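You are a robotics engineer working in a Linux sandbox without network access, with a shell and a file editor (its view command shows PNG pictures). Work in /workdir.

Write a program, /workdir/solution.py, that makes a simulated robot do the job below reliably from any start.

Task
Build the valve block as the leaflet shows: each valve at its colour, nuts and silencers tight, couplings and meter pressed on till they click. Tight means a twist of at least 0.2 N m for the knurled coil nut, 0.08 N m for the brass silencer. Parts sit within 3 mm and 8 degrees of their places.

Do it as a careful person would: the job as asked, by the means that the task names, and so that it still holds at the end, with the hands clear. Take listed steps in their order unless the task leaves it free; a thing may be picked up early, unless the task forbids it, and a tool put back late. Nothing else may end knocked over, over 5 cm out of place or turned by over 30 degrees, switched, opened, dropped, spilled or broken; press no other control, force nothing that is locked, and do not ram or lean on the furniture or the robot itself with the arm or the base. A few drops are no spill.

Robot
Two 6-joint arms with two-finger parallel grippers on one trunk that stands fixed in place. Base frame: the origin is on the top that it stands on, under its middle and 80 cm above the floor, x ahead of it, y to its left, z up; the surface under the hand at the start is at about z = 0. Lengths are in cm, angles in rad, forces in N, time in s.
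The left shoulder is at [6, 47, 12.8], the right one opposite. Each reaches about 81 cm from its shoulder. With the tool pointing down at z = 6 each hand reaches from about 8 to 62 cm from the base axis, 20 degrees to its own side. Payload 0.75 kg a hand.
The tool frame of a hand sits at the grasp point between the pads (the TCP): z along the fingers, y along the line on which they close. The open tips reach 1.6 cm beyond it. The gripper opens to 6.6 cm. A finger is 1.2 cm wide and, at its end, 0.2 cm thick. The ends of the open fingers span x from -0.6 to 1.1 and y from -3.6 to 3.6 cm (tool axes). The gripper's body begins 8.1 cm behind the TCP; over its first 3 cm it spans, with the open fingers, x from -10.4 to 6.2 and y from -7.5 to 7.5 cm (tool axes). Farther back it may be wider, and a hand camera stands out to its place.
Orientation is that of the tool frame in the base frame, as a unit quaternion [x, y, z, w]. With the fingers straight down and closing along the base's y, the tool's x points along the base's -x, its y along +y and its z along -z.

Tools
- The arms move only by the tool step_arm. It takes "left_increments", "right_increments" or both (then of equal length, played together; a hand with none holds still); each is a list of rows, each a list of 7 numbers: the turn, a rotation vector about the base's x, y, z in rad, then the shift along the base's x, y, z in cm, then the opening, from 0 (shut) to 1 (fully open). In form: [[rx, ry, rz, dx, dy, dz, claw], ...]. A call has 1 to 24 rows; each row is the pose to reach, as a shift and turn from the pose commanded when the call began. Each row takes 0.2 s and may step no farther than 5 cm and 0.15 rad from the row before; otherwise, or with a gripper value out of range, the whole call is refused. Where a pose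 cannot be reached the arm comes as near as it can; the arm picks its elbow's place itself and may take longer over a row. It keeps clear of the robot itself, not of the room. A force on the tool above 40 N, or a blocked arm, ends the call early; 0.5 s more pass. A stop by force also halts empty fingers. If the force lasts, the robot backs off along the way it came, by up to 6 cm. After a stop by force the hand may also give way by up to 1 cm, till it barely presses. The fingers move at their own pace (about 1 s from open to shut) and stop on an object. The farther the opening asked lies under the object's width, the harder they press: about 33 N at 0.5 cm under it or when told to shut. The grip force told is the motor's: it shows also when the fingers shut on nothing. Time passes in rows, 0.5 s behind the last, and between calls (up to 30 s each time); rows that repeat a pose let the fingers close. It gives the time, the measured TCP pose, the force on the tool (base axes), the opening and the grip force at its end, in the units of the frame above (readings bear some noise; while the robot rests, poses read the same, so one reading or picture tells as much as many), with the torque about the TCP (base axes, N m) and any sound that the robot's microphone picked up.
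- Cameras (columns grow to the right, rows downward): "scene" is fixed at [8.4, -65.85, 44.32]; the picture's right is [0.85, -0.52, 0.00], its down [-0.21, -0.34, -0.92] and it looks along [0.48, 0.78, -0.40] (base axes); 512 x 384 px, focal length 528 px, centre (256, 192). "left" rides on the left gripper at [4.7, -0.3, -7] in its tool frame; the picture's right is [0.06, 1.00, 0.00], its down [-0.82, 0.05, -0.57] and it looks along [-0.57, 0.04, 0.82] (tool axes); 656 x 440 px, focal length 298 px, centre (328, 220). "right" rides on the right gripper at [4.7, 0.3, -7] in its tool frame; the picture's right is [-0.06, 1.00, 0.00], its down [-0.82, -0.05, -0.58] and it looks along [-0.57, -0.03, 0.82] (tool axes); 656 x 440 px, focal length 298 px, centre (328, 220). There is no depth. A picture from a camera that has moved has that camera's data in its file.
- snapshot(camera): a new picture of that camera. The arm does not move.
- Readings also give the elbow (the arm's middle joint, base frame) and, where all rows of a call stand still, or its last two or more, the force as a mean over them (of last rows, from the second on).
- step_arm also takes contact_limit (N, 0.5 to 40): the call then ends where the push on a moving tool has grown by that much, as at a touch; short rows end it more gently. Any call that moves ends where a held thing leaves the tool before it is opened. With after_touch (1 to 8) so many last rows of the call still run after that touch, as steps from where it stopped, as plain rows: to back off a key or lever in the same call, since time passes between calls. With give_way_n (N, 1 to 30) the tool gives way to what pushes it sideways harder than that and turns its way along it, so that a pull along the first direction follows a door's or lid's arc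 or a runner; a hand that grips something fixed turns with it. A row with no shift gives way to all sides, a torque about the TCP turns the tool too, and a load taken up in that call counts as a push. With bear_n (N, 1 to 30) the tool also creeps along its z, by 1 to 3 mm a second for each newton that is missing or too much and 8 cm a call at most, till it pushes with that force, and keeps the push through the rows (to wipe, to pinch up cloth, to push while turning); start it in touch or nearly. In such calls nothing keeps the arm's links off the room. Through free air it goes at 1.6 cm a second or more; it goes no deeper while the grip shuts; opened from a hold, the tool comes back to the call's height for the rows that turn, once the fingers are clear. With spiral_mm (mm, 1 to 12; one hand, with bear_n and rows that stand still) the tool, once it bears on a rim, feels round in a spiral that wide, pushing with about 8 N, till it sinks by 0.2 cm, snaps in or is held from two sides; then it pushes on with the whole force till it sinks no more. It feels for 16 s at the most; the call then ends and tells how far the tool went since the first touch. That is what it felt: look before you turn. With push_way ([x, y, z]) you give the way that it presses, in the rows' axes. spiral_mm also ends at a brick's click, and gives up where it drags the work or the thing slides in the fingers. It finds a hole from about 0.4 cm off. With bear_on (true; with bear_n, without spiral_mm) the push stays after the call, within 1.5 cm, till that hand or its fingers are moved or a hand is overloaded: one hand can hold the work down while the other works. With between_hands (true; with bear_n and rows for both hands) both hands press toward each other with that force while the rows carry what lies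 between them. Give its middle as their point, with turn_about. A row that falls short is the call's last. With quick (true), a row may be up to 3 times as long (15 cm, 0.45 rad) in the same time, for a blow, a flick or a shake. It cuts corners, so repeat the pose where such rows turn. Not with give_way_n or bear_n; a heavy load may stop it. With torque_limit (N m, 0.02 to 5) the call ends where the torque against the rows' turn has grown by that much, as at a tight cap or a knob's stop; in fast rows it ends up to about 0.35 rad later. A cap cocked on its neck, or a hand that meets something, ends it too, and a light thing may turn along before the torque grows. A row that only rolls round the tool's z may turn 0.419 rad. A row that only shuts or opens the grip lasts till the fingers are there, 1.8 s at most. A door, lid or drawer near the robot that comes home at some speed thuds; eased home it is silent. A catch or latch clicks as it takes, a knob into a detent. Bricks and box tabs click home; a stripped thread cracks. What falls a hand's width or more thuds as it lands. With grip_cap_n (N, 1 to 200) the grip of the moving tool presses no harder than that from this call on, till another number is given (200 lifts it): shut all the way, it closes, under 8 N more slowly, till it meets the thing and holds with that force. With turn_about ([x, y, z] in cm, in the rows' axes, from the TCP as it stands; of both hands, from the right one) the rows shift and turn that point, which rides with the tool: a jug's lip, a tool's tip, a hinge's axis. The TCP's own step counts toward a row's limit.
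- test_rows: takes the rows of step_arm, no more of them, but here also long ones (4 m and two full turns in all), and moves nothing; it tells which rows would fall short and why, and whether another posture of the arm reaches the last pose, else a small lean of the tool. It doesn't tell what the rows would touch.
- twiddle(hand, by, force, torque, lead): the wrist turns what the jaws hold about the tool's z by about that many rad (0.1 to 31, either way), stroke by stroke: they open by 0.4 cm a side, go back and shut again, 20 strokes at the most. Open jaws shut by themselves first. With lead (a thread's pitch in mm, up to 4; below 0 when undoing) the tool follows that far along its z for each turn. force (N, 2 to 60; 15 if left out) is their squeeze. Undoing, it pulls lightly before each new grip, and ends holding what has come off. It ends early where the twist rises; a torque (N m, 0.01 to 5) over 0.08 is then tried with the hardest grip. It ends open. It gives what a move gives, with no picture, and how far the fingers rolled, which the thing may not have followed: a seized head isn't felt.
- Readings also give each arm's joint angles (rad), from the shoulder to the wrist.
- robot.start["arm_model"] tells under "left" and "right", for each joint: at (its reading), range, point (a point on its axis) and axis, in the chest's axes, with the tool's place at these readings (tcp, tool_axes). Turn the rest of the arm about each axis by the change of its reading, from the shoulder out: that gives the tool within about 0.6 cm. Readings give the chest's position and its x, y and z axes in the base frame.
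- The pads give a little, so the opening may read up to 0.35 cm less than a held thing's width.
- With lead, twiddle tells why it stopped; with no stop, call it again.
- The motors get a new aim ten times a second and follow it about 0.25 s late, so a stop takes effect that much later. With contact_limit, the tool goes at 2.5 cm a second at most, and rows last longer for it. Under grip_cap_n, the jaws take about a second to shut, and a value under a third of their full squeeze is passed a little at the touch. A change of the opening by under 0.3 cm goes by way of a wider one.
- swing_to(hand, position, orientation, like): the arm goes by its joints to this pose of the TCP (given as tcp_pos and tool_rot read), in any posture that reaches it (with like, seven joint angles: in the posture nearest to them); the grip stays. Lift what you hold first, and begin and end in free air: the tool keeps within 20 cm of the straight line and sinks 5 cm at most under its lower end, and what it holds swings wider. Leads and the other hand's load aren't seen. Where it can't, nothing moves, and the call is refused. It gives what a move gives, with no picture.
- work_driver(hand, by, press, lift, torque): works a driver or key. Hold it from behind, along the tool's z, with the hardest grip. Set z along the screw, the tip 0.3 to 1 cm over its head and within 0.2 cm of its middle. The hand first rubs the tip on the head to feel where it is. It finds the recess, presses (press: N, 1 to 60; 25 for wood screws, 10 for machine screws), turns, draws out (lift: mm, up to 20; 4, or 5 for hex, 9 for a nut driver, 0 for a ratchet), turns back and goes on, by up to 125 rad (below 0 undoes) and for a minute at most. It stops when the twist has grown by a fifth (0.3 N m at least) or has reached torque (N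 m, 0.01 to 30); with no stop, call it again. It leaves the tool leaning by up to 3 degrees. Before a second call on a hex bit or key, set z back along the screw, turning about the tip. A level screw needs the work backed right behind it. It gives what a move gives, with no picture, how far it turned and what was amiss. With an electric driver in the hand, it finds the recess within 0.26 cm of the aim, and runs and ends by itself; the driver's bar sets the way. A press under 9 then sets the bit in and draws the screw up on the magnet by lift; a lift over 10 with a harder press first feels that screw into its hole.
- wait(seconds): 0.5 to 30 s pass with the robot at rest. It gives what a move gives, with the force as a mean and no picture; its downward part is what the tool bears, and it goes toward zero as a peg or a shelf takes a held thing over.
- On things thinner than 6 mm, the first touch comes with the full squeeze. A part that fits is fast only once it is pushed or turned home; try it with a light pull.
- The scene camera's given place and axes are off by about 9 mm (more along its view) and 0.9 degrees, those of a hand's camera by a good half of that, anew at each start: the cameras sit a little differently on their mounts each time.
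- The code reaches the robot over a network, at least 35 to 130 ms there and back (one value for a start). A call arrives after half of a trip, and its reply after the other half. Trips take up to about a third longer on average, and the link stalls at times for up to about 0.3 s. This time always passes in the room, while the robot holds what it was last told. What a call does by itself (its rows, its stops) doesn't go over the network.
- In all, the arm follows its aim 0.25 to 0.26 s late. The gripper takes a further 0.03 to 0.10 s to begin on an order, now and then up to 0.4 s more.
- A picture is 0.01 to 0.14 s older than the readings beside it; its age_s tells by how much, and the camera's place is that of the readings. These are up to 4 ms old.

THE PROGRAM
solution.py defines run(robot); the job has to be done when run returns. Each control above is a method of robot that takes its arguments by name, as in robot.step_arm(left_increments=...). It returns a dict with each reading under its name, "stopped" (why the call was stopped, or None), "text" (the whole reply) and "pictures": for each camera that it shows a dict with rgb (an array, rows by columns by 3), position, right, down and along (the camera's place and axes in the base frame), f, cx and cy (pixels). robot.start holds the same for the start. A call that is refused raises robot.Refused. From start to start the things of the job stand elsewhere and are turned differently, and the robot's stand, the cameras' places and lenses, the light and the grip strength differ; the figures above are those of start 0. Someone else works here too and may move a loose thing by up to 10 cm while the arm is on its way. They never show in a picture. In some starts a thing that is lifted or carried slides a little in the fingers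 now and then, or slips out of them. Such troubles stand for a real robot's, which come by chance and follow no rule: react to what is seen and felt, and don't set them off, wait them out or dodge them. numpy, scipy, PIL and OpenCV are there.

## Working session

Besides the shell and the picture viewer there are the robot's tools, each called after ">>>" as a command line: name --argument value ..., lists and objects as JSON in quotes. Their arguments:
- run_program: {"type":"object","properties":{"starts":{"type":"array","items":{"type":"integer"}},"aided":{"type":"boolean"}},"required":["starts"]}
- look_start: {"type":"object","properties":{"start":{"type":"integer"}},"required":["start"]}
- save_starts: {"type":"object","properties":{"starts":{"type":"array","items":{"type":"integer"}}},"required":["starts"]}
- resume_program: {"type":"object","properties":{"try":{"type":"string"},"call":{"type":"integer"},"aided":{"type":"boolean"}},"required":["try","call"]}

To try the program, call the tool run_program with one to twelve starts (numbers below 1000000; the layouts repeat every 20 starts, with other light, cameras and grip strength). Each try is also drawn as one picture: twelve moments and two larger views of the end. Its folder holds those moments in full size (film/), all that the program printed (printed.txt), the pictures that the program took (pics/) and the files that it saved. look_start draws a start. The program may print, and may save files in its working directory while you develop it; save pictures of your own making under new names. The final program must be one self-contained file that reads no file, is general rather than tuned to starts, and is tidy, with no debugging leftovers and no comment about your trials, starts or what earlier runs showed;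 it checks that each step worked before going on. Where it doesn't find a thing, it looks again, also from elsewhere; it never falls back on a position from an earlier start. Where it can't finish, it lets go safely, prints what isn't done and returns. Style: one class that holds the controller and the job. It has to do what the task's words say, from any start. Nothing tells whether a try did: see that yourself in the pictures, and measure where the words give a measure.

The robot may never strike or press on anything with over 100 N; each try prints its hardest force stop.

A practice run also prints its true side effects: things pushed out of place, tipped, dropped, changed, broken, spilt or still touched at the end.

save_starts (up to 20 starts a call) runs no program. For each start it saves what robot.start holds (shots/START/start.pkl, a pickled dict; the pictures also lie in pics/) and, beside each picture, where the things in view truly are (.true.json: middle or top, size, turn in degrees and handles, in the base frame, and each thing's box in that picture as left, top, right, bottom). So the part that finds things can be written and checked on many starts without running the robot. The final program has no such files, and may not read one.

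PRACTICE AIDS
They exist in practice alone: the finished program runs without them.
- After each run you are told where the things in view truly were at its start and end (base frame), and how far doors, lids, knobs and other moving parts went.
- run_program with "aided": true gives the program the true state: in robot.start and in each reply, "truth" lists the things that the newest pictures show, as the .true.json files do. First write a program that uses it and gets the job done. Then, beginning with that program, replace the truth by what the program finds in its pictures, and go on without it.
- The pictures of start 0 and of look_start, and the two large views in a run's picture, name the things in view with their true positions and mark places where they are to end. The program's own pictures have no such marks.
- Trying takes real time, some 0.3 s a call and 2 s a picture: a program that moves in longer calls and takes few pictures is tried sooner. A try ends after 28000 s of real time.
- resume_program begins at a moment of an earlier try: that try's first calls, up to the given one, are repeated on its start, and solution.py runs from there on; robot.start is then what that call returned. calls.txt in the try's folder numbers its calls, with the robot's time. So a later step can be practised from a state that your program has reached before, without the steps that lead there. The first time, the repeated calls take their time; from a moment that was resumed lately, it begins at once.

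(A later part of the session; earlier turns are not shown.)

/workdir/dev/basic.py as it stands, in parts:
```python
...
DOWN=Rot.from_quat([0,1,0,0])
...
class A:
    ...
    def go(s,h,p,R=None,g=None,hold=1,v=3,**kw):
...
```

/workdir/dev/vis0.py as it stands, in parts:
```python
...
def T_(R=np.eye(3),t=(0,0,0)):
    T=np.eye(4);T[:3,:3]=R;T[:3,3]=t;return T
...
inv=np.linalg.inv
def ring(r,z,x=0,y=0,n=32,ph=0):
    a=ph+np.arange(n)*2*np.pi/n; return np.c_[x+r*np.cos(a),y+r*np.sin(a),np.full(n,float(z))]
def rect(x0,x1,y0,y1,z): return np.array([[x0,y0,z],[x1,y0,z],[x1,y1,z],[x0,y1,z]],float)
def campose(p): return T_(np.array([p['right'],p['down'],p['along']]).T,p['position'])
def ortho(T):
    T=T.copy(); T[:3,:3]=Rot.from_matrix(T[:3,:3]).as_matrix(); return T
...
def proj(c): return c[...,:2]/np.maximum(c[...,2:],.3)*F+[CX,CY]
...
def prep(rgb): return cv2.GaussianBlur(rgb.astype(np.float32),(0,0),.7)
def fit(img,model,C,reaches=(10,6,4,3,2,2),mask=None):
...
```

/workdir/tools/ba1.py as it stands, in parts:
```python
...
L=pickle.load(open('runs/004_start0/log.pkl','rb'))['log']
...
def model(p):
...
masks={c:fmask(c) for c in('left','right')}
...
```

View /tmp/a.png

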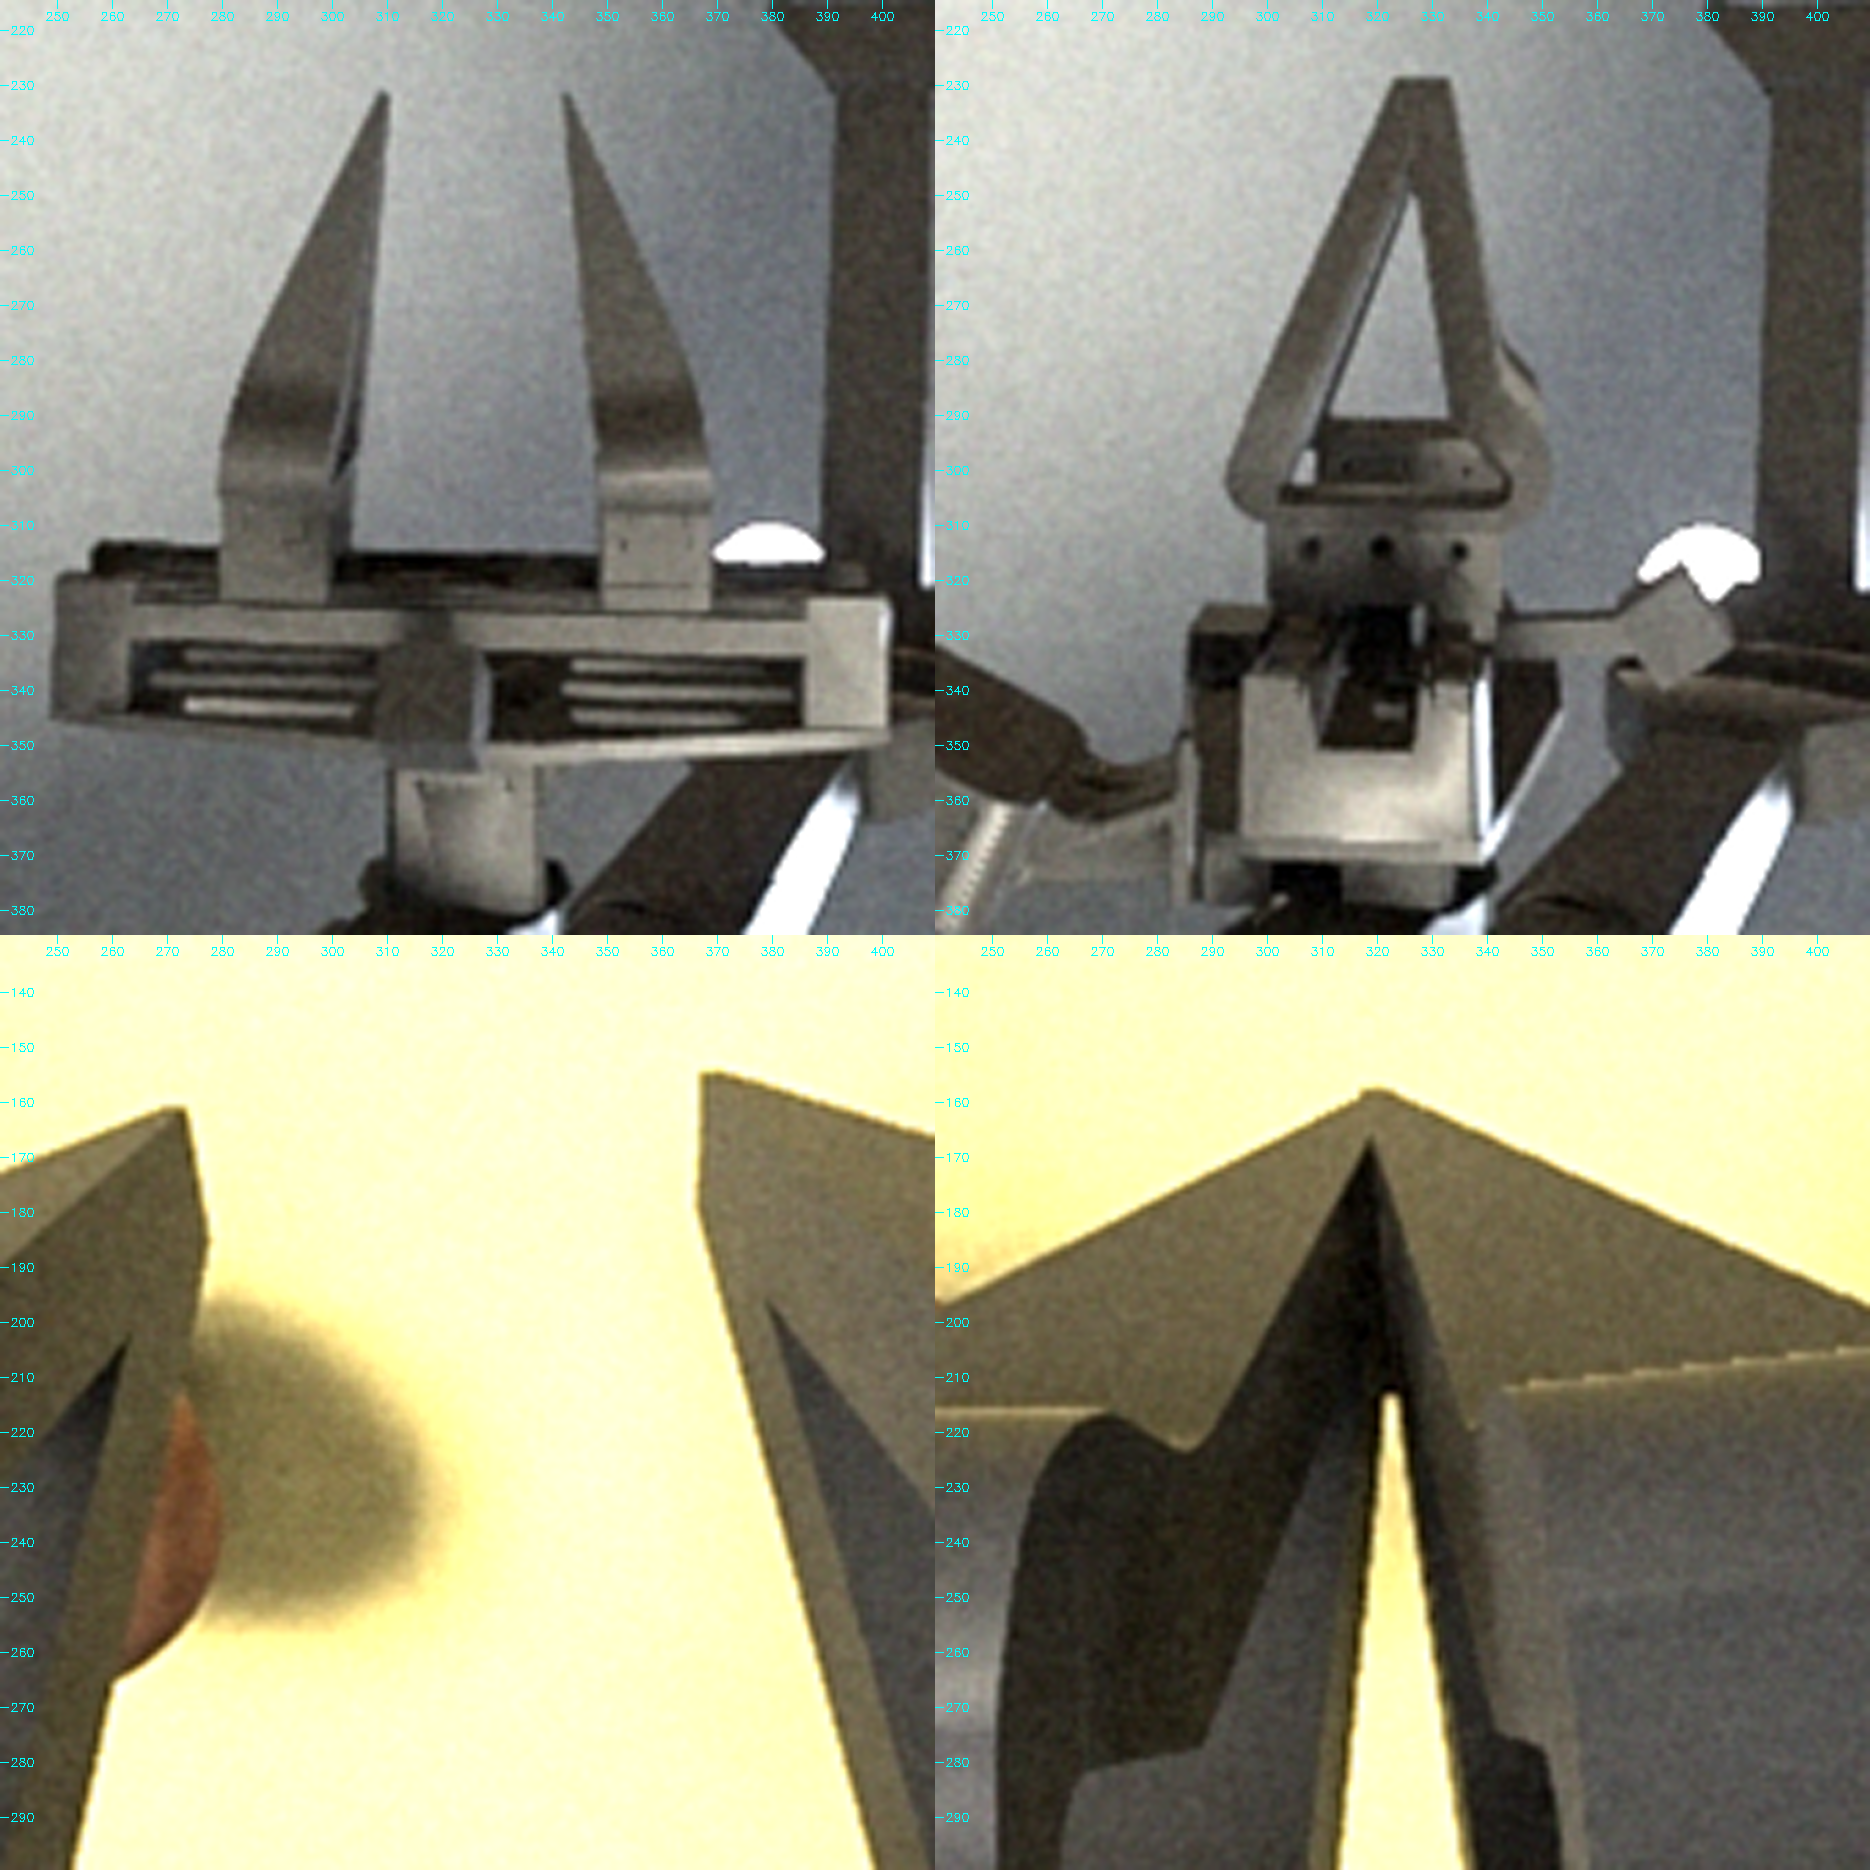

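```bash
cd /workdir; cat > dev/kin0.py <<'EOF'
import numpy as np
from scipy.spatial.transform import Rotation as Rot
from vis0 import T_,inv
class Kin:
    def __init__(s,start,h):
        m=start['arm_model'][h]; I=[0,1,3,4,5,6]
        s.q0=np.array(m['at'])[I]; s.ax=np.array(m['axis'])[I]; s.ax/=np.linalg.norm(s.ax,axis=1)[:,None]
        s.pt=np.array(m['point'])[I]+start['chest position']; s.rng=np.array(m['range'])[I]
        s.T0=T_(Rot.from_matrix(np.array(m['tool_axes']).T).as_matrix(),np.array(m['tcp'])+start['chest position'])
    def fk(s,q,jac=False):
        T=np.eye(4); A=[];P=[]
        for a,p,d in zip(s.ax,s.pt,q-s.q0):
            A.append(T[:3,:3]@a); P.append(T[:3,:3]@p+T[:3,3])
            R=Rot.from_rotvec(a*d).as_matrix(); T=T@T_(R,p-R@p)
        T=T@s.T0
        if not jac: return T
        A=np.array(A);P=np.array(P)
        return T,np.c_[A,np.cross(A,T[:3,3]-P)].T,A,P
    def ik(s,T,q,n=20):
        q=q.copy()
        for _ in range(n):
            C,J,_,_=s.fk(q,True); e=np.r_[Rot.from_matrix(T[:3,:3]@C[:3,:3].T).as_rotvec(),T[:3,3]-C[:3,3]]
            q+=np.clip(np.linalg.solve(J,e),-.3,.3)
            if abs(e).max()<1e-6: break
        return q
def rq(read,h): return np.array(read[h+'_joint angles'])[[0,1,3,4,5,6]]
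def rT(read,h): return T_(Rot.from_quat(read[h+'_tool_rot']).as_matrix(),read[h+'_tcp_pos'])
EOF
cat > tools/kin1.py <<'EOF'
import sys,pickle; sys.path.insert(0,'dev')
from vis0 import *; from kin0 import *
np.set_printoptions(precision=2,suppress=True,linewidth=200)
D=pickle.load(open('runs/004_start0/log.pkl','rb')); L=D['log']; P,Cs=pickle.load(open('/tmp/ba2.pkl','rb'))
def cyl(r,h,ch): return [('body',np.r_[ring(r,-h/2),ring(r,h/2)],ch,1),('face',ring(r,h/2),'any',.5)]
# parts of known place, seen in the manifold's frame
parts=[([25.2,15.6,3.6],cyl(1.5,2.6,'dark')),([56.4,3.7,2.7],cyl(1.5,2.6,'dark')),([42.3,-1.2,4.3],cyl(.8,1.2,'blue')[:1]),([43.3,-13.8,4.3],cyl(.8,1.2,'blue')[:1]),([33.6,24,3.6],[('body',np.r_[rect(-2.05,2.05,-1.6,1.6,-1.3),rect(-2.05,2.05,-1.6,1.6,1.3)],'blue',1)])]
A=[];B=[]
for p,M in parts:
    rays=[]
    for i,l in enumerate(L):
        C=Cs[i]@T_(t=np.array(p)-[35.5,4.5,4.4]); u=proj(C[:3,3])
        if C[2,3]<5 or not(30<u[0]<625 and 30<u[1]<410) or (u[1]>140 and abs(u[0]-320)>(80+(u[1]-160)*.3)): continue
        try: C,f=fit(prep(l['pic']['rgb']),M,C,(14,8,4,2,2))
        except: continue
        if np.mean(f['w0']*(abs(f['e'])<1))<.55: continue
        W=inv(Cs[i]); d=W[:3,:3]@C[:3,3]; rays.append((W[:3,3],d/np.linalg.norm(d)))
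    if len(rays)<3: print(p,'few'); continue
    H=[np.eye(3)-np.outer(d,d) for o,d in rays]; X=np.linalg.solve(sum(H),sum(h@o for h,(o,d) in zip(H,rays)))
    print(p,len(rays),X,np.array(p)-X,np.median([np.linalg.norm(h@(X-o)) for h,(o,d) in zip(H,rays)]))
EOF
python3 tools/kin1.py
```

```text
[25.2, 15.6, 3.6] 5 [-9.6  10.52 -0.92] [34.8   5.08  4.52] 0.13737649040468022
[56.4, 3.7, 2.7] 21 [20.92 -1.22 -1.82] [35.48  4.92  4.52] 0.157691399077558
[42.3, -1.2, 4.3] 22 [ 7.04 -6.   -0.17] [35.26  4.8   4.47] 0.055041541534746295
[43.3, -13.8, 4.3] 10 [  7.95 -18.11  -0.15] [35.35  4.31  4.45] 0.1250736596679397
[33.6, 24, 3.6] 8 [-1.49 17.98 -0.53] [35.09  6.02  4.13] 0.08125317612041019
```

```bash
cd /workdir; cat > tools/kin2.py <<'EOF'
import sys,pickle; sys.path.insert(0,'dev')
from vis0 import *; from kin0 import *
from scipy.optimize import least_squares
np.set_printoptions(precision=2,suppress=True,linewidth=220)
D=pickle.load(open('runs/004_start0/log.pkl','rb')); L=D['log']; P,Cs=pickle.load(open('/tmp/ba2.pkl','rb'))
W=T_(t=(35,5,4.5))
for h in('left','right'):
    K=Kin(D['start'],h); I=[i for i,l in enumerate(L) if l['cam']==h]
    print(h,'links',np.linalg.norm(np.diff(K.pt,axis=0),axis=1),np.linalg.norm(K.T0[:3,3]-K.pt[4]))
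    Xs=[inv(rT(L[i]['read'],h))@ortho(campose(L[i]['pic'])) for i in I]
    X=ortho(np.median(Xs,0)); print(np.round(X,4).tolist())
    for i in I:
        C=Cs[i].copy();C[:3,3]*=6/5.8; true=W@inv(C)@inv(X); rd=ortho(campose(L[i]['pic']))@inv(X); q=rq(L[i]['read'],h)
        qr=K.ik(rd,q); qt=K.ik(true,q); cp,cq=L[i]['cmd'][h]; qc=K.ik(T_(Rot.from_quat(cq).as_matrix(),cp),q)
        print(i,'q',q,'fkerr',K.fk(q)[:3,3]-rT(L[i]['read'],h)[:3,3],'dp',true[:3,3]-rd[:3,3],'dR',np.degrees(Rot.from_matrix(true[:3,:3]@rd[:3,:3].T).as_rotvec()),'dq',np.degrees(qt-qr),'r-c',np.degrees(qr-qc))
EOF
python3 tools/kin2.py
```

```text
left links [ 4.8  30.59 20.   10.   10.48] 19.971852693228037
[[0.0601, -0.8167, -0.5739, 4.7483], [0.9982, 0.0491, 0.0347, -0.2863], [-0.0002, -0.5749, 0.8182, -6.9988], [0.0, 0.0, 0.0, 1.0]]
0 q [0.96 0.42 0.94 0.   1.78 0.96] fkerr [ 0.02 -0.01  0.09] dp [-0.1   0.79  0.13] dR [-1.68  2.31  1.49] dq [-1.68 -1.85  2.75  2.91 -0.93  0.37] r-c [ 0.01 -0.93  1.58 -0.05 -0.5  -0.09]
1 q [1.02 0.61 0.76 0.   1.78 1.02] fkerr [-0.03 -0.01 -0.03] dp [-0.18  0.73  0.24] dR [-1.46  2.03  1.52] dq [-1.25 -2.42  3.75  2.54 -1.51  0.71] r-c [ 0.05 -0.68  1.21 -0.05  0.06 -0.02]
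2 q [1.07 0.55 1.01 0.   1.61 1.07] fkerr [-0.02 -0.03 -0.01] dp [-0.36  0.63  0.23] dR [-1.43  1.49  1.71] dq [-0.8  -2.3   3.43  2.01 -1.67  0.89] r-c [-0.02  1.38  0.08 -0.06  0.11 -0.15]
3 q [1.02 0.38 1.31 0.   1.48 1.02] fkerr [-0.04  0.03 -0.01] dp [-0.38  0.66  0.15] dR [-1.54  1.37  1.9 ] dq [-0.9  -2.03  2.85  2.01 -1.41  0.73] r-c [ 0.09  1.46 -0.53 -0.06  0.42  0.27]
4 q [1.05 0.73 0.7  0.   1.72 1.05] fkerr [-0.01  0.    0.02] dp [-0.21  0.65  0.26] dR [-1.27  2.16  1.64] dq [-1.09 -2.34  3.75  2.52 -1.43  0.85] r-c [-0.02 -0.8   2.16 -0.05 -1.14 -0.05]
5 q [ 1.21  0.42  1.26 -0.25  1.39  1.24] fkerr [ 0.01 -0.    0.05] dp [-0.34  0.7   0.08] dR [-1.46  1.59  1.8 ] dq [-0.69 -1.94  2.66  1.9  -1.28  1.2 ] r-c [ 0.3   1.09  0.37  0.14 -0.06 -0.08]
6 q [ 1.35  0.38  1.47 -0.54  1.24  1.5 ] fkerr [0.07 0.04 0.02] dp [-0.27  0.8  -0.07] dR [-1.68  1.95  1.8 ] dq [-0.71 -1.85  2.37  2.06 -1.28  1.29] r-c [ 0.06  1.18 -0.04  0.23  0.21 -0.26]
7 q [ 1.48  0.37  1.66 -0.85  1.2   1.83] fkerr [-0.04 -0.04 -0.02] dp [-0.16  0.87 -0.2 ] dR [-1.74  1.9   1.79] dq [-0.54 -1.63  2.05  1.76 -1.16  1.73] r-c [-0.06  0.55  0.24  0.1  -0.29 -0.19]
8 q [ 1.56  0.4   1.73 -0.96  1.21  2.01] fkerr [0.02 0.03 0.02] dp [-0.13  0.89 -0.24] dR [-1.68  1.96  1.88] dq [-0.45 -1.51  1.9   1.76 -1.08  1.87] r-c [ 0.16 -0.89  0.7  -0.06 -0.24 -0.14]
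9 q [ 1.23  0.35  1.37 -0.34  1.32  1.3 ] fkerr [ 0.03  0.03 -0.02] dp [-0.35  0.71 -0.02] dR [-1.6   1.7   1.78] dq [-0.7  -1.85  2.48  1.96 -1.24  1.25] r-c [ 0.06 -0.32  0.82 -0.32 -0.28  0.12]
10 q [0.88 0.94 0.25 0.24 2.11 0.99] fkerr [0.01 0.02 0.02] dp [-0.26  0.73  0.4 ] dR [-1.21  1.36  1.29] dq [-1.   -6.97 12.98  1.27 -6.06 -0.8 ] r-c [ 1.37 -0.61  1.31  1.61 -0.7   4.5 ]
11 q [ 0.96  0.29  1.38 -0.    1.42  0.18] fkerr [-0.02 -0.01  0.03] dp [1.28 1.01 0.89] dR [-1.23  7.42  1.89] dq [-5.04  2.3  -4.94  6.68  6.38 -3.32] r-c [ 1.01 -3.45  7.33 -0.19 -6.57  1.56]
12 q [ 0.9   0.26  1.48  0.06  1.37 -0.68] fkerr [0.06 0.04 0.02] dp [0.45 0.26 0.12] dR [-0.69  1.15  2.03] dq [-1.27  0.15 -0.39  1.33  0.39  0.56] r-c [-0.57 -1.99  4.79  3.48 -4.1  -1.17]
13 q [ 0.73  0.05  1.86  0.38  1.01 -1.  ] fkerr [ 0.07  0.01 -0.01] dp [0.6  0.2  0.21] dR [-0.55  1.66  2.02] dq [-1.37  0.59 -0.98  1.27  1.12  0.7 ] r-c [-1.04 -1.39  4.24  5.24 -2.74 -4.06]
14 q [ 0.46 -0.04  2.22  0.98  0.87 -1.74] fkerr [-0.02 -0.    0.04] dp [0.81 0.17 0.22] dR [-0.57  1.34  1.93] dq [-1.14  0.72 -1.01  0.48  0.68  1.36] r-c [-1.56 -0.47  3.95  7.04  0.96 -7.07]
15 q [ 0.9   0.22  1.45  0.06  1.43 -0.67] fkerr [-0.07 -0.06 -0.  ] dp [0.44 0.31 0.08] dR [-0.77  1.29  1.97] dq [-1.38  0.11 -0.26  1.47  0.32  0.47] r-c [-0.76 -3.82  6.02  3.63 -4.68 -0.91]
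16 q [ 0.9   0.46  1.09  0.08  1.61 -1.45] fkerr [0.05 0.01 0.01] dp [ 0.49 -0.19  0.21] dR [-0.35  0.85  1.78] dq [-0.68  1.2  -2.31  0.92  1.27  1.25] r-c [-0.99 -1.25  2.95  4.71 -0.48 -0.63]
17 q [ 0.95  0.68  0.72  0.07  1.81 -2.09] fkerr [ 0.01 -0.    0.06] dp [ 0.22 -0.46  0.22] dR [-0.6   0.55  1.47] dq [-0.23  1.71 -3.48  0.93  1.49  1.52] r-c [-0.75  1.84 -2.32  3.93  4.53  0.49]
18 q [ 0.99  0.53  0.94  0.05  1.64 -0.58] fkerr [ 0.02 -0.    0.03] dp [0.5  0.41 0.15] dR [-0.78  1.56  1.66] dq [-1.41 -0.02 -0.17  1.73  0.39  0.45] r-c [-0.29 -3.83  9.56  3.12 -7.09 -0.12]
19 q [ 1.08  0.51  0.94 -0.07  1.65  1.07] fkerr [ 0.01 -0.02 -0.01] dp [-0.19  0.71  0.17] dR [-1.51  2.22  1.63] dq [-1.26 -2.01  2.93  2.66 -1.13  0.7 ] r-c [ 2.37 -4.44  8.54 -3.7  -5.97  1.81]
20 q [ 1.13  0.69  0.71 -0.08  1.77  1.9 ] fkerr [ 0.05 -0.01  0.05] dp [-0.61  0.34  0.15] dR [-1.65  1.44  1.54] dq [-0.33 -2.83  4.64  2.1  -2.58  1.7 ] r-c [ 2.54 -0.65  2.34 -4.82  0.    1.67]
21 q [ 1.11  0.56  0.9  -0.07  1.67  1.1 ] fkerr [ 0.01 -0.    0.04] dp [-0.37  0.67  0.17] dR [-1.43  1.5   1.59] dq [-0.75 -2.55  3.9   1.99 -1.89  1.13] r-c [ 2.48 -3.17  8.52 -4.01 -5.86  2.08]
22 q [0.89 0.04 1.76 0.18 1.05 0.85] fkerr [-0.01 -0.01  0.  ] dp [-0.28  0.59 -0.05] dR [-1.8   1.85  1.68] dq [-1.31 -1.37  2.13  2.83 -0.91 -0.48] r-c [ 2.68 -2.29  4.42 -4.33 -4.68  4.68]
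23 q [ 1.15  0.8   0.53 -0.19  2.02  1.07] fkerr [-0.02 -0.    0.04] dp [-0.32  0.69  0.28] dR [-1.39  1.27  1.53] dq [-0.73 -3.95  6.49  2.27 -3.02  1.87] r-c [  2.35   8.24   2.26 -26.21   5.11 -21.18]
right links [ 4.8  30.58 20.01  9.99 10.48] 19.98221208975623
[[-0.0596, -0.8167, -0.5739, 4.6892], [0.9982, -0.0488, -0.0343, 0.2971], [0.0001, -0.5749, 0.8182, -6.9779], [0.0, 0.0, 0.0, 1.0]]
24 q [1.05 0.5  0.82 0.   1.83 1.05] fkerr [ 0.03 -0.   -0.02] dp [-1.09  0.64  1.17] dR [ 1.81 -2.29  2.53] dq [ 1.96 -1.81  0.75 -1.16 -1.63 -0.86] r-c [ 0.21  0.58 -0.97 -0.05  0.44  0.05]
25 q [ 1.08  0.75  0.52 -0.    1.88  1.08] fkerr [-0.01 -0.   -0.03] dp [-0.78  0.7   1.3 ] dR [ 1.71 -1.11  2.49] dq [ 1.15  0.02 -2.64 -0.19  0.59 -1.4 ] r-c [ 0.02  0.57 -0.93 -0.09  0.5  -0.09]
26 q [ 1.1   0.68  0.82 -0.    1.67  1.1 ] fkerr [-0.04  0.01  0.02] dp [-0.92  0.8   1.29] dR [ 1.7  -1.77  2.57] dq [ 1.59 -1.22 -0.31 -0.86 -0.78 -1.05] r-c [ 0.25  1.46 -0.29 -0.12  0.23  0.14]
27 q [ 1.05  0.47  1.16 -0.    1.53  1.06] fkerr [-0.   -0.04  0.07] dp [-0.92  0.79  1.24] dR [ 1.7  -2.11  2.71] dq [ 1.83 -1.58  0.21 -1.04 -1.14 -0.83] r-c [ 0.17  1.25 -0.23 -0.1   0.16  0.29]
28 q [ 1.36  0.44  1.32 -0.53  1.29  1.48] fkerr [ 0.04 -0.    0.05] dp [-1.76  0.89  1.12] dR [ 0.66 -1.05  3.44] dq [ 2.43 -0.97 -0.24 -0.81 -0.12 -0.94] r-c [ 0.05 -0.88  0.53 -0.07 -0.24 -0.35]
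29 q [1.   0.54 0.97 0.01 1.63 0.22] fkerr [-0.02  0.01  0.02] dp [0.16 0.01 1.17] dR [3.04 2.83 2.59] dq [-1.75 -0.34 -1.54  4.07  1.08 -4.  ] r-c [-0.39 -0.46  0.7   0.57 -0.11 -0.15]
30 q [ 0.99  0.54  1.03  0.02  1.6  -0.58] fkerr [ 0.03 -0.01  0.02] dp [0.54 0.21 1.29] dR [1.   3.74 3.03] dq [-1.74  2.67 -6.87  3.47  5.66 -4.41] r-c [-0.27  1.71 -1.51  1.04  1.65 -0.28]
31 q [ 0.83  0.21  1.62  0.28  1.1  -0.84] fkerr [0.06 0.   0.06] dp [-0.37 -0.26  1.13] dR [ 0.57 -1.85  2.52] dq [ 0.32 -1.92  0.55 -0.54  0.24 -2.13] r-c [-0.35  1.32 -1.12  1.18  1.76 -0.44]
32 q [ 0.63  0.08  2.02  0.83  0.81 -1.46] fkerr [0.   0.04 0.02] dp [-0.39 -0.94  0.66] dR [-0.27 -2.97  1.84] dq [-0.39 -2.63  1.78 -1.21 -0.25 -2.32] r-c [-0.61  1.03 -1.   -0.17  2.31  0.45]
33 q [ 1.    0.58  0.81  0.02  1.76 -0.57] fkerr [0.01 0.02 0.02] dp [0.29 0.12 1.33] dR [1.15 1.75 2.58] dq [-0.99  1.96 -5.95  2.13  4.12 -2.96] r-c [-0.73  0.47 -0.76  1.4   1.25 -0.5 ]
34 q [ 0.98  0.82  0.44  0.01  1.91 -1.36] fkerr [ 0.03 -0.02 -0.04] dp [-0.4   0.1   1.28] dR [ 0.8  -1.52  2.41] dq [ 0.73 -1.74  0.73 -0.91 -0.48 -1.97] r-c [-0.13  3.83 -7.    0.8   5.13  0.45]
35 q [ 1.07  0.63  0.76 -0.    1.77  1.06] fkerr [ 0.03 -0.01 -0.01] dp [-0.99  0.79  1.28] dR [ 1.61 -2.    2.54] dq [ 1.77 -1.2  -0.37 -1.03 -0.8  -0.97] r-c [ 0.18  1.29 -0.22 -0.22  0.02  0.14]
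```

```bash
cd /workdir; cat > tools/kin3.py <<'EOF'
import sys,pickle; sys.path.insert(0,'dev'); sys.path.insert(0,'tools')
from vis0 import *; from kin0 import *
import ba1
from scipy.optimize import least_squares
np.set_printoptions(precision=2,suppress=True,linewidth=220)
D=pickle.load(open('runs/004_start0/log.pkl','rb')); L=D['log']; P,Cs=pickle.load(open('/tmp/ba2.pkl','rb'))
ba1.T=6.0; P={k:v*6/5.8 for k,v in P.items()}; M=ba1.model(P); out=[]
for i,l in enumerate(L):
    C=Cs[i].copy();C[:3,3]*=6/5.8; img=prep(l['pic']['rgb']); best=[]
    for a in(-6,-4,-2,0,2,4,6):
        c,f=fit(img,M,C@T_(t=(-2.8,0,0))@T_(Rot.from_euler('y',a,degrees=True).as_matrix())@T_(t=(2.8,0,0)),(5,3,2,2,2),ba1.masks[l['cam']])
        best.append((np.sum(f['w0']*np.exp(-f['e']**2)),c))
    b=max(best,key=lambda b:b[0]); out.append(b[1]); print(i,[int(b[0]) for b in best])
pickle.dump(out,open('/tmp/Cs6.pkl','wb'))
EOF
python3 tools/kin3.py | tr '\n' ' '
cat > tools/kin4.py <<'EOF'
import sys,pickle; sys.path.insert(0,'dev')
from vis0 import *; from kin0 import *
from scipy.optimize import least_squares
np.set_printoptions(precision=2,suppress=True,linewidth=220)
D=pickle.load(open('runs/004_start0/log.pkl','rb')); L=D['log']; Cs=pickle.load(open('/tmp/Cs6.pkl','rb'))
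W=T_(t=(35,5,4.5))
def ex(v): return T_(Rot.from_rotvec(v[:3]).as_matrix(),v[3:])
def grav(K,q):
    T,J,A,P=K.fk(q,True); pts=[(P[1]+P[2])/2,(P[2]+P[4])/2,(P[4]+T[:3,3])/2+ T[:3,:3]@[-.5,0,0]]; ms=[.8,.9,.9]; tau=np.zeros(6)
    for j in range(6):
        for k,(p,m) in enumerate(zip(pts,ms)):
            if j<=(1,3,5)[k]: tau[j]+=A[j]@np.cross(p-P[j],[0,0,-9.81*m])/100
    return tau
for h in('left','right'):
    K=Kin(D['start'],h); I=[i for i,l in enumerate(L) if l['cam']==h]
    X=ortho(np.median([inv(rT(L[i]['read'],h))@ortho(campose(L[i]['pic'])) for i in I],0))
    Q=[K.ik(ortho(campose(L[i]['pic']))@inv(X),rq(L[i]['read'],h)) for i in I]; G=[grav(K,q) for q in Q]
    for mode in(0,1):
      def res(x):
        r=[]
        for i,q,g in zip(I,Q,G):
            c=K.fk(q+x[:6]+mode*x[12:18]*g)@X@ex(x[6:12]); t=W@inv(Cs[i]); c=c@inv(X); t=t@inv(X)
            r+=[Rot.from_matrix(t[:3,:3]@c[:3,:3].T).as_rotvec()*57.3/3,t[:3,3]-c[:3,3]]
        return np.r_[np.concatenate(r),x[:6]*.5,x[6:9]*5,x[9:12]*.1,x[12:]*2]
      s=least_squares(res,np.zeros(18),loss='soft_l1',f_scale=.05); x=s.x
      print(h,'off',np.degrees(x[:6]),'he',np.degrees(x[6:9]),x[9:12],'k',np.degrees(x[12:]),'cost',s.cost)
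    for i,r,g in zip(I,s.fun[:6*len(I)].reshape(-1,6),G): print(i,r[:3]*3,r[3:],g)
EOF
python3 tools/kin4.py
```

```text
0 [239, 239, 239, 239, 239, 239, 239] 1 [262, 262, 260, 261, 262, 259, 260] 2 [333, 333, 334, 334, 335, 334, 334] 3 [361, 360, 360, 360, 360, 360, 361] 4 [300, 299, 300, 300, 300, 300, 299] 5 [362, 361, 363, 362, 362, 362, 362] 6 [402, 403, 403, 402, 402, 401, 403] 7 [483, 483, 484, 483, 483, 484, 483] 8 [383, 383, 382, 383, 383, 383, 382] 9 [424, 423, 423, 425, 423, 423, 423] 10 [290, 290, 290, 291, 292, 291, 293] 11 [137, 147, 147, 148, 149, 224, 160] 12 [169, 248, 250, 250, 250, 250, 212] 13 [120, 214, 214, 215, 214, 216, 152] 14 [159, 177, 177, 177, 177, 176, 154] 15 [162, 236, 236, 236, 236, 235, 236] 16 [183, 184, 197, 196, 197, 197, 194] 17 [291, 291, 291, 292, 291, 292, 289] 18 [181, 183, 183, 182, 182, 182, 183] 19 [246, 246, 247, 247, 246, 246, 247] 20 [173, 208, 208, 209, 208, 208, 208] 21 [318, 318, 319, 318, 318, 319, 318] 22 [348, 348, 348, 348, 347, 348, 347] 23 [353, 353, 352, 352, 352, 353, 352] 24 [285, 284, 284, 284, 284, 284, 285] 25 [236, 236, 236, 236, 236, 236, 236] 26 [356, 355, 356, 354, 357, 355, 356] 27 [341, 342, 342, 342, 342, 342, 342] 28 [445, 445, 445, 444, 443, 444, 445] 29 [100, 104, 105, 110, 141, 141, 142] 30 [170, 177, 178, 178, 245, 245, 245] 31 [146, 197, 197, 190, 195, 196, 178] 32 [107, 139, 139, 141, 139, 139, 84] 33 [182, 182, 181, 182, 206, 206, 207] 34 [220, 220, 220, 221, 220, 220, 219] 35 [238, 237, 238, 302, 302, 302, 302] left off [-0.54 -0.51  0.26  1.46 -0.09  1.2 ] he [ 0.58 -0.28 -0.27] [ 0.65 -0.13 -0.04] k [0. 0. 0. 0. 0. 0.] cost 0.15138848097055327
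left off [-0.53 -0.63 -0.79  1.44 -0.11  1.21] he [ 0.54 -0.29 -0.28] [ 0.65 -0.12 -0.04] k [ 0.    0.02  0.28  0.26 -0.24 -0.12] cost 0.14051321893787208
0 [-0.17  0.82 -0.01] [ 0.26  0.12 -0.07] [ 0.    7.74  3.91  0.04  0.02 -0.  ]
1 [-0.04  0.57 -0.  ] [0.15 0.08 0.01] [ 0.    8.66  3.91  0.04  0.01 -0.  ]
2 [-0.05 -0.1  -0.09] [-0.03 -0.02  0.01] [ 0.    8.44  3.97  0.04 -0.   -0.  ]
3 [-0.08 -0.2  -0.07] [-0.02  0.02 -0.04] [ 0.    7.53  3.95  0.04  0.   -0.  ]
4 [0.12 0.54 0.03] [ 0.06 -0.    0.03] [ 0.    9.21  3.95  0.04  0.02 -0.  ]
5 [ 0.09 -0.19 -0.02] [-0.02 -0.02  0.06] [ 0.    7.85  4.02  0.25  0.07 -0.  ]
6 [-0.03  0.04 -0.01] [-0.02 -0.03  0.07] [ 0.    7.5   3.91  0.45  0.01 -0.  ]
7 [-0.03 -0.03  0.03] [-0.07 -0.1   0.06] [ 0.    7.14  3.63  0.58 -0.18 -0.  ]
8 [-0.01  0.07  0.03] [-0.1  -0.09  0.03] [ 0.    7.1   3.39  0.6  -0.3   0.  ]
9 [ 0.06 -0.16  0.03] [-0.04 -0.05  0.04] [ 0.    7.44  4.04  0.32  0.09 -0.  ]
10 [-0.    0.02 -0.1 ] [-0.05  0.06 -0.03] [ 0.    9.54  3.58 -0.14 -0.11 -0.  ]
11 [-0.12  0.21 -0.06] [ 0.07  0.   -0.05] [0.   7.11 4.04 0.01 0.08 0.  ]
12 [-0.08 -0.23  0.03] [-0.01 -0.01 -0.03] [ 0.    6.88  3.97 -0.08  0.05  0.  ]
13 [0.1  0.11 0.04] [ 0.   -0.01  0.04] [ 0.    5.59  3.99 -0.29  0.18  0.  ]
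14 [0.   0.08 0.01] [-0.03  0.01 -0.03] [ 0.    4.52  3.51 -0.48 -0.13  0.  ]
15 [-0.16 -0.14  0.08] [ 0.    0.03 -0.05] [ 0.    6.71  4.03 -0.08  0.07  0.  ]
16 [ 0.01 -0.04  0.01] [0.   0.01 0.02] [ 0.    8.    3.96 -0.12 -0.01  0.  ]
17 [-0.13  0.1  -0.04] [-0.02  0.04 -0.02] [ 0.    8.89  3.83 -0.1  -0.08  0.  ]
18 [-0.32  0.05  0.04] [-0.01  0.11 -0.04] [ 0.    8.41  4.01 -0.07  0.06  0.  ]
19 [-0.04  0.53  0.02] [0.12 0.04 0.02] [ 0.    8.29  4.    0.09  0.05 -0.  ]
20 [-0.02  0.26  0.03] [ 0.01  0.02 -0.03] [ 0.    8.97  3.87  0.11 -0.04 -0.  ]
21 [ 0.   -0.16 -0.03] [-0.06  0.01 -0.  ] [ 0.    8.48  3.98  0.1   0.03 -0.  ]
22 [-0.12  0.12 -0.18] [ 0.04  0.01 -0.03] [ 0.    5.67  4.16 -0.1   0.28  0.01]
23 [ 0.01 -0.11  0.04] [-0.07  0.03 -0.03] [ 0.    9.21  3.69  0.19 -0.15 -0.01]
right off [ 1.1  -0.86  0.85 -0.93 -1.89 -1.56] he [-0.1   0.37  0.19] [ 0.12  0.12 -1.07] k [0. 0. 0. 0. 0. 0.] cost 0.1305022694088861
right off [ 1.12 -1.77  0.34 -0.96 -1.91 -1.51] he [-0.15  0.4   0.21] [ 0.12  0.14 -1.05] k [ 0.    0.1   0.16  0.6   0.07 -0.01] cost 0.11191902894735478
24 [ 0.14 -0.28  0.05] [-0.13 -0.07 -0.13] [ 0.    8.08  3.86  0.04  0.02 -0.  ]
25 [0.06 0.7  0.08] [ 0.19 -0.15  0.01] [ 0.    9.15  3.8   0.04  0.02 -0.  ]
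26 [ 0.04  0.04 -0.07] [ 0.06 -0.02  0.04] [ 0.    9.01  3.96  0.04 -0.   -0.  ]
27 [ 0.03 -0.17 -0.06] [-0.    0.06 -0.03] [ 0.    8.05  3.97  0.04  0.   -0.  ]
28 [-0.44 -0.06 -0.33] [-0.08  0.13  0.06] [0.   7.95 4.01 0.46 0.05 0.  ]
29 [0.11 0.01 0.04] [-0.01 -0.03 -0.01] [0.   8.46 4.01 0.   0.04 0.  ]
30 [-0.16 -0.05  0.06] [-0.04  0.08 -0.04] [ 0.    8.43  3.98 -0.04  0.01  0.  ]
31 [-0.02  0.41 -0.  ] [ 0.14 -0.02  0.01] [ 0.    6.68  4.07 -0.24  0.2   0.  ]
32 [-0.04 -0.01 -0.19] [ 0.11 -0.06  0.04] [ 0.    5.55  3.76 -0.43  0.04  0.  ]
33 [ 0.01 -0.01  0.09] [-0.06  0.02 -0.1 ] [ 0.    8.55  3.93 -0.04  0.02  0.  ]
34 [-0.02 -0.17  0.03] [-0.2  -0.19  0.  ] [ 0.    9.41  3.76 -0.05 -0.02  0.  ]
35 [-0.01 -0.12 -0.  ] [-0.03 -0.02  0.01] [ 0.    8.78  3.91  0.04  0.   -0.  ]
```

```bash
cd /workdir; cat > solution.py <<'EOF'
import sys; sys.path.insert(0,'/workdir/dev')
from basic import *
from kin0 import *
np.set_printoptions(precision=2,suppress=True,linewidth=220)
def run(robot):
    a=A(robot); a.verbose=False; h='left'; K=Kin(robot.start,h)
    a.go('right',[25,-35,24],DOWN)
    o=a.go(h,[35,11,18],DOWN,hold=3)
    o=robot.swing_to(hand=h,position=[35,11,17],orientation=[0,1,0,0]); a.p[h]=np.array([35,11,17.]); print(o['text'])
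    q0=K.ik(T_(DOWN.as_matrix(),a.p[h]),rq(o,h)); rec=[]
    def note(o,qc,tag):
        q=rq(o,h); T,J,_,_=K.fk(q,True); tau=J.T@np.r_[o[h+'_moment'],np.array(o[h+'_ft_force'])/100]
        qr=K.ik(rT(o,h),q)
        print(tag,o['t'],'cmd',np.degrees(qc-q0),'read',np.degrees(q-q0),'tau',tau); rec.append((tag,o['t'],qc,q,tau,{k:v for k,v in o.items() if k not in('pictures','truth')}))
    note(o,q0,'swing')
    for w in(.5,2,8): note(robot.wait(seconds=w),q0,'wait')
    for js,amp in(((0,1,5),(.6,2.4,1)),((2,),(2.4,)),((3,4),(1.2,1.2))):
        for f in(.25,.5,.75,1,.75,.5,.25,0,-.25,-.5,-.75,-1,-.75,-.5,-.25,0):
            qc=q0.copy(); qc[list(js)]+=np.radians(amp)*f; T=K.fk(qc)
            o=a.go(h,T[:3,3],Rot.from_matrix(T[:3,:3]),hold=1); note(o,qc,str(js))
            if abs(f)==1: note(robot.wait(seconds=2),qc,'   wait')
    pickle.dump(rec,open('rec.pkl','wb'))
EOF
```

```text
(no output)
```

>>> run_program --starts '[0]'

```text
start 0: the program ran to its end; ended at 83 s after 60 calls; force stops 0; side effects: none; picture: runs/006_start0/film.png
truly, at the start (base frame, cm): valve gasket middle [47.1, 31.0, 3.3], turned -90.0 degrees; blue valve middle [33.6, 24.0, 3.6], turned -90.0 degrees; solenoid coil middle [25.2, 15.6, 3.6], turned -3.0 degrees; valve gasket middle [47.1, 24.5, 3.3], turned -90.0 degrees; yellow valve middle [46.2, 37.9, 2.7], turned 2.0 degrees; solenoid coil middle [55.5, 23.5, 2.7], turned 85.0 degrees; valve gasket middle [47.1, 18.0, 3.3], turned -90.0 degrees; red valve middle [31.2, 30.1, 3.6], turned -118.0 degrees; solenoid coil middle [56.4, 3.7, 2.7], turned 174.0 degrees; knurled coil nut middle [55.1, -3.0, 2.1], turned 32.0 degrees; outlet coupling middle [42.3, -1.2, 3.6], turned 26.0 degrees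; knurled coil nut middle [52.2, -16.5, 2.1], turned -11.0 degrees; outlet coupling middle [43.3, -13.8, 3.6], turned -4.0 degrees; knurled coil nut middle [52.6, -21.2, 2.1], turned -89.0 degrees; outlet coupling middle [40.0, -22.1, 3.6], turned -90.0 degrees; brass silencer middle [33.5, -17.8, 3.8], turned 98.0 degrees
truly, at the end (base frame, cm): valve gasket middle [47.1, 31.0, 3.3], turned -90.0 degrees; blue valve middle [33.6, 24.0, 3.6], turned -90.0 degrees; solenoid coil middle [25.2, 15.6, 3.6], turned -3.0 degrees; valve gasket middle [47.1, 24.5, 3.3], turned -90.0 degrees; yellow valve middle [46.2, 37.9, 2.7], turned 2.0 degrees; solenoid coil middle [55.5, 23.5, 2.7], turned 85.0 degrees; valve gasket middle [47.1, 18.0, 3.3], turned -90.0 degrees; red valve middle [31.2, 30.1, 3.6], turned -118.0 degrees; solenoid coil middle [56.4, 3.7, 2.7], turned 174.0 degrees; knurled coil nut middle [55.1, -3.0, 2.1], turned 32.0 degrees; outlet coupling middle [42.3, -1.2, 3.6], turned 26.0 degrees; knurled coil nut middle [52.2, -16.5, 2.1], turned -11.0 degrees; outlet coupling middle [43.3, -13.8, 3.6], turned -4.0 degrees; knurled coil nut middle [52.6, -21.2, 2.1], turned -89.0 degrees; outlet coupling middle [40.0, -22.1, 3.6], turned -90.0 degrees; brass silencer middle [33.5, -17.8, 3.8], turned 98.0 degrees
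4  0.67 -0.1  -0.03 -0.12  0.19] tau [-0.18 -0.78 -1.75 -0.01 -0.86  0.01]
(2,) 61.0 cmd [0. 0. 0. 0. 0. 0.] read [-0.04  0.67  0.07 -0.03 -0.    0.19] tau [-0.16 -0.93 -1.72 -0.02 -0.94 -0.03]
(3, 4) 62.1 cmd [0.  0.  0.  0.3 0.3 0. ] read [-0.04  0.67  0.47  0.08 -0.    0.19] tau [ 0.25 -0.78 -1.84  0.06 -1.08  0.  ]
(3, 4) 63.1 cmd [0.  0.  0.  0.6 0.6 0. ] read [-0.04  0.67  0.47  0.14  0.28  0.19] tau [-0.01 -0.24 -0.15 -0.1  -0.16  0.  ]
(3, 4) 64.1 cmd [0.  0.  0.  0.9 0.9 0. ] read [-0.04  0.67  0.47  0.88  0.63  0.19] tau [ 0.27 -0.46 -0.54 -0.   -0.25 -0.06]
(3, 4) 65.1 cmd [0.  0.  0.  1.2 1.2 0. ] read [-0.04  0.67  0.47  0.94  0.91  0.19] tau [-0.2  -0.96 -1.68 -0.12 -0.96  0.02]
   wait 67.8 cmd [0.  0.  0.  1.2 1.2 0. ] read [-0.04  0.67  0.47  0.94  0.91  0.19] tau [ 0.11 -0.45 -1.19 -0.05 -0.81  0.  ]
(3, 4) 68.8 cmd [0.  0.  0.  0.9 0.9 0. ] read [-0.04  0.67  0.47  0.94  0.91  0.19] tau [ 0.05 -0.07  0.52 -0.11  0.31 -0.01]
(3, 4) 69.8 cmd [0.  0.  0.  0.6 0.6 0. ] read [0.08 0.67 0.47 0.54 0.91 0.19] tau [-0.25  0.27  1.18 -0.03  0.94 -0.04]
(3, 4) 70.8 cmd [0.  0.  0.  0.3 0.3 0. ] read [0.08 0.67 0.47 0.54 0.28 0.19] tau [ 0.25 -0.16  0.13  0.18  0.35 -0.06]
(3, 4) 71.8 cmd [0. 0. 0. 0. 0. 0.] read [0.08 0.67 0.47 0.14 0.28 0.19] tau [ 0.16  0.51  1.93  0.15  1.42 -0.  ]
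(3, 4) 72.8 cmd [ 0.   0.   0.  -0.3 -0.3  0. ] read [ 0.08  0.67  0.42 -0.2   0.28  0.19] tau [-0.47  0.54  2.66 -0.08  1.94  0.02]
(3, 4) 73.9 cmd [ 0.   0.   0.  -0.6 -0.6  0. ] read [ 0.08  0.67  0.42 -0.32 -0.69  0.19] tau [-0.02  0.3   0.89  0.14  0.43  0.04]
(3, 4) 74.9 cmd [ 0.   0.   0.  -0.9 -0.9  0. ] read [ 0.08  0.67  0.42 -0.72 -0.69  0.19] tau [ 0.08 -0.42 -0.06  0.13  0.34 -0.02]
(3, 4) 75.9 cmd [ 0.   0.   0.  -1.2 -1.2  0. ] read [ 0.08  0.67  0.42 -1.12 -0.92  0.19] tau [ 0.05 -0.58 -0.72  0.08 -0.12 -0.04]
   wait 78.5 cmd [ 0.   0.   0.  -1.2 -1.2  0. ] read [ 0.08  0.67  0.42 -1.12 -0.92  0.19] tau [-0.03 -0.6  -0.5   0.07  0.06  0.03]
(3, 4) 79.5 cmd [ 0.   0.   0.  -0.9 -0.9  0. ] read [ 0.08  0.67  0.42 -1.12 -0.92  0.19] tau [ 0.22 -0.75 -1.63  0.02 -0.77  0.01]
(3, 4) 80.6 cmd [ 0.   0.   0.  -0.6 -0.6  0. ] read [ 0.08  0.67  0.42 -0.55 -0.8   0.19] tau [ 0.27 -0.05  0.49  0.02  0.28  0.01]
(3, 4) 81.7 cmd [ 0.   0.   0.  -0.3 -0.3  0. ] read [ 0.08  0.67  0.42 -0.32 -0.4   0.19] tau [-0.05  0.34  1.28 -0.11  0.7   0.02]
(3, 4) 82.7 cmd [0. 0. 0. 0. 0. 0.] read [ 0.08  0.67  0.42 -0.2  -0.12  0.19] tau [ 0.17 -0.12 -0.06 -0.02 -0.16  0.02]
```

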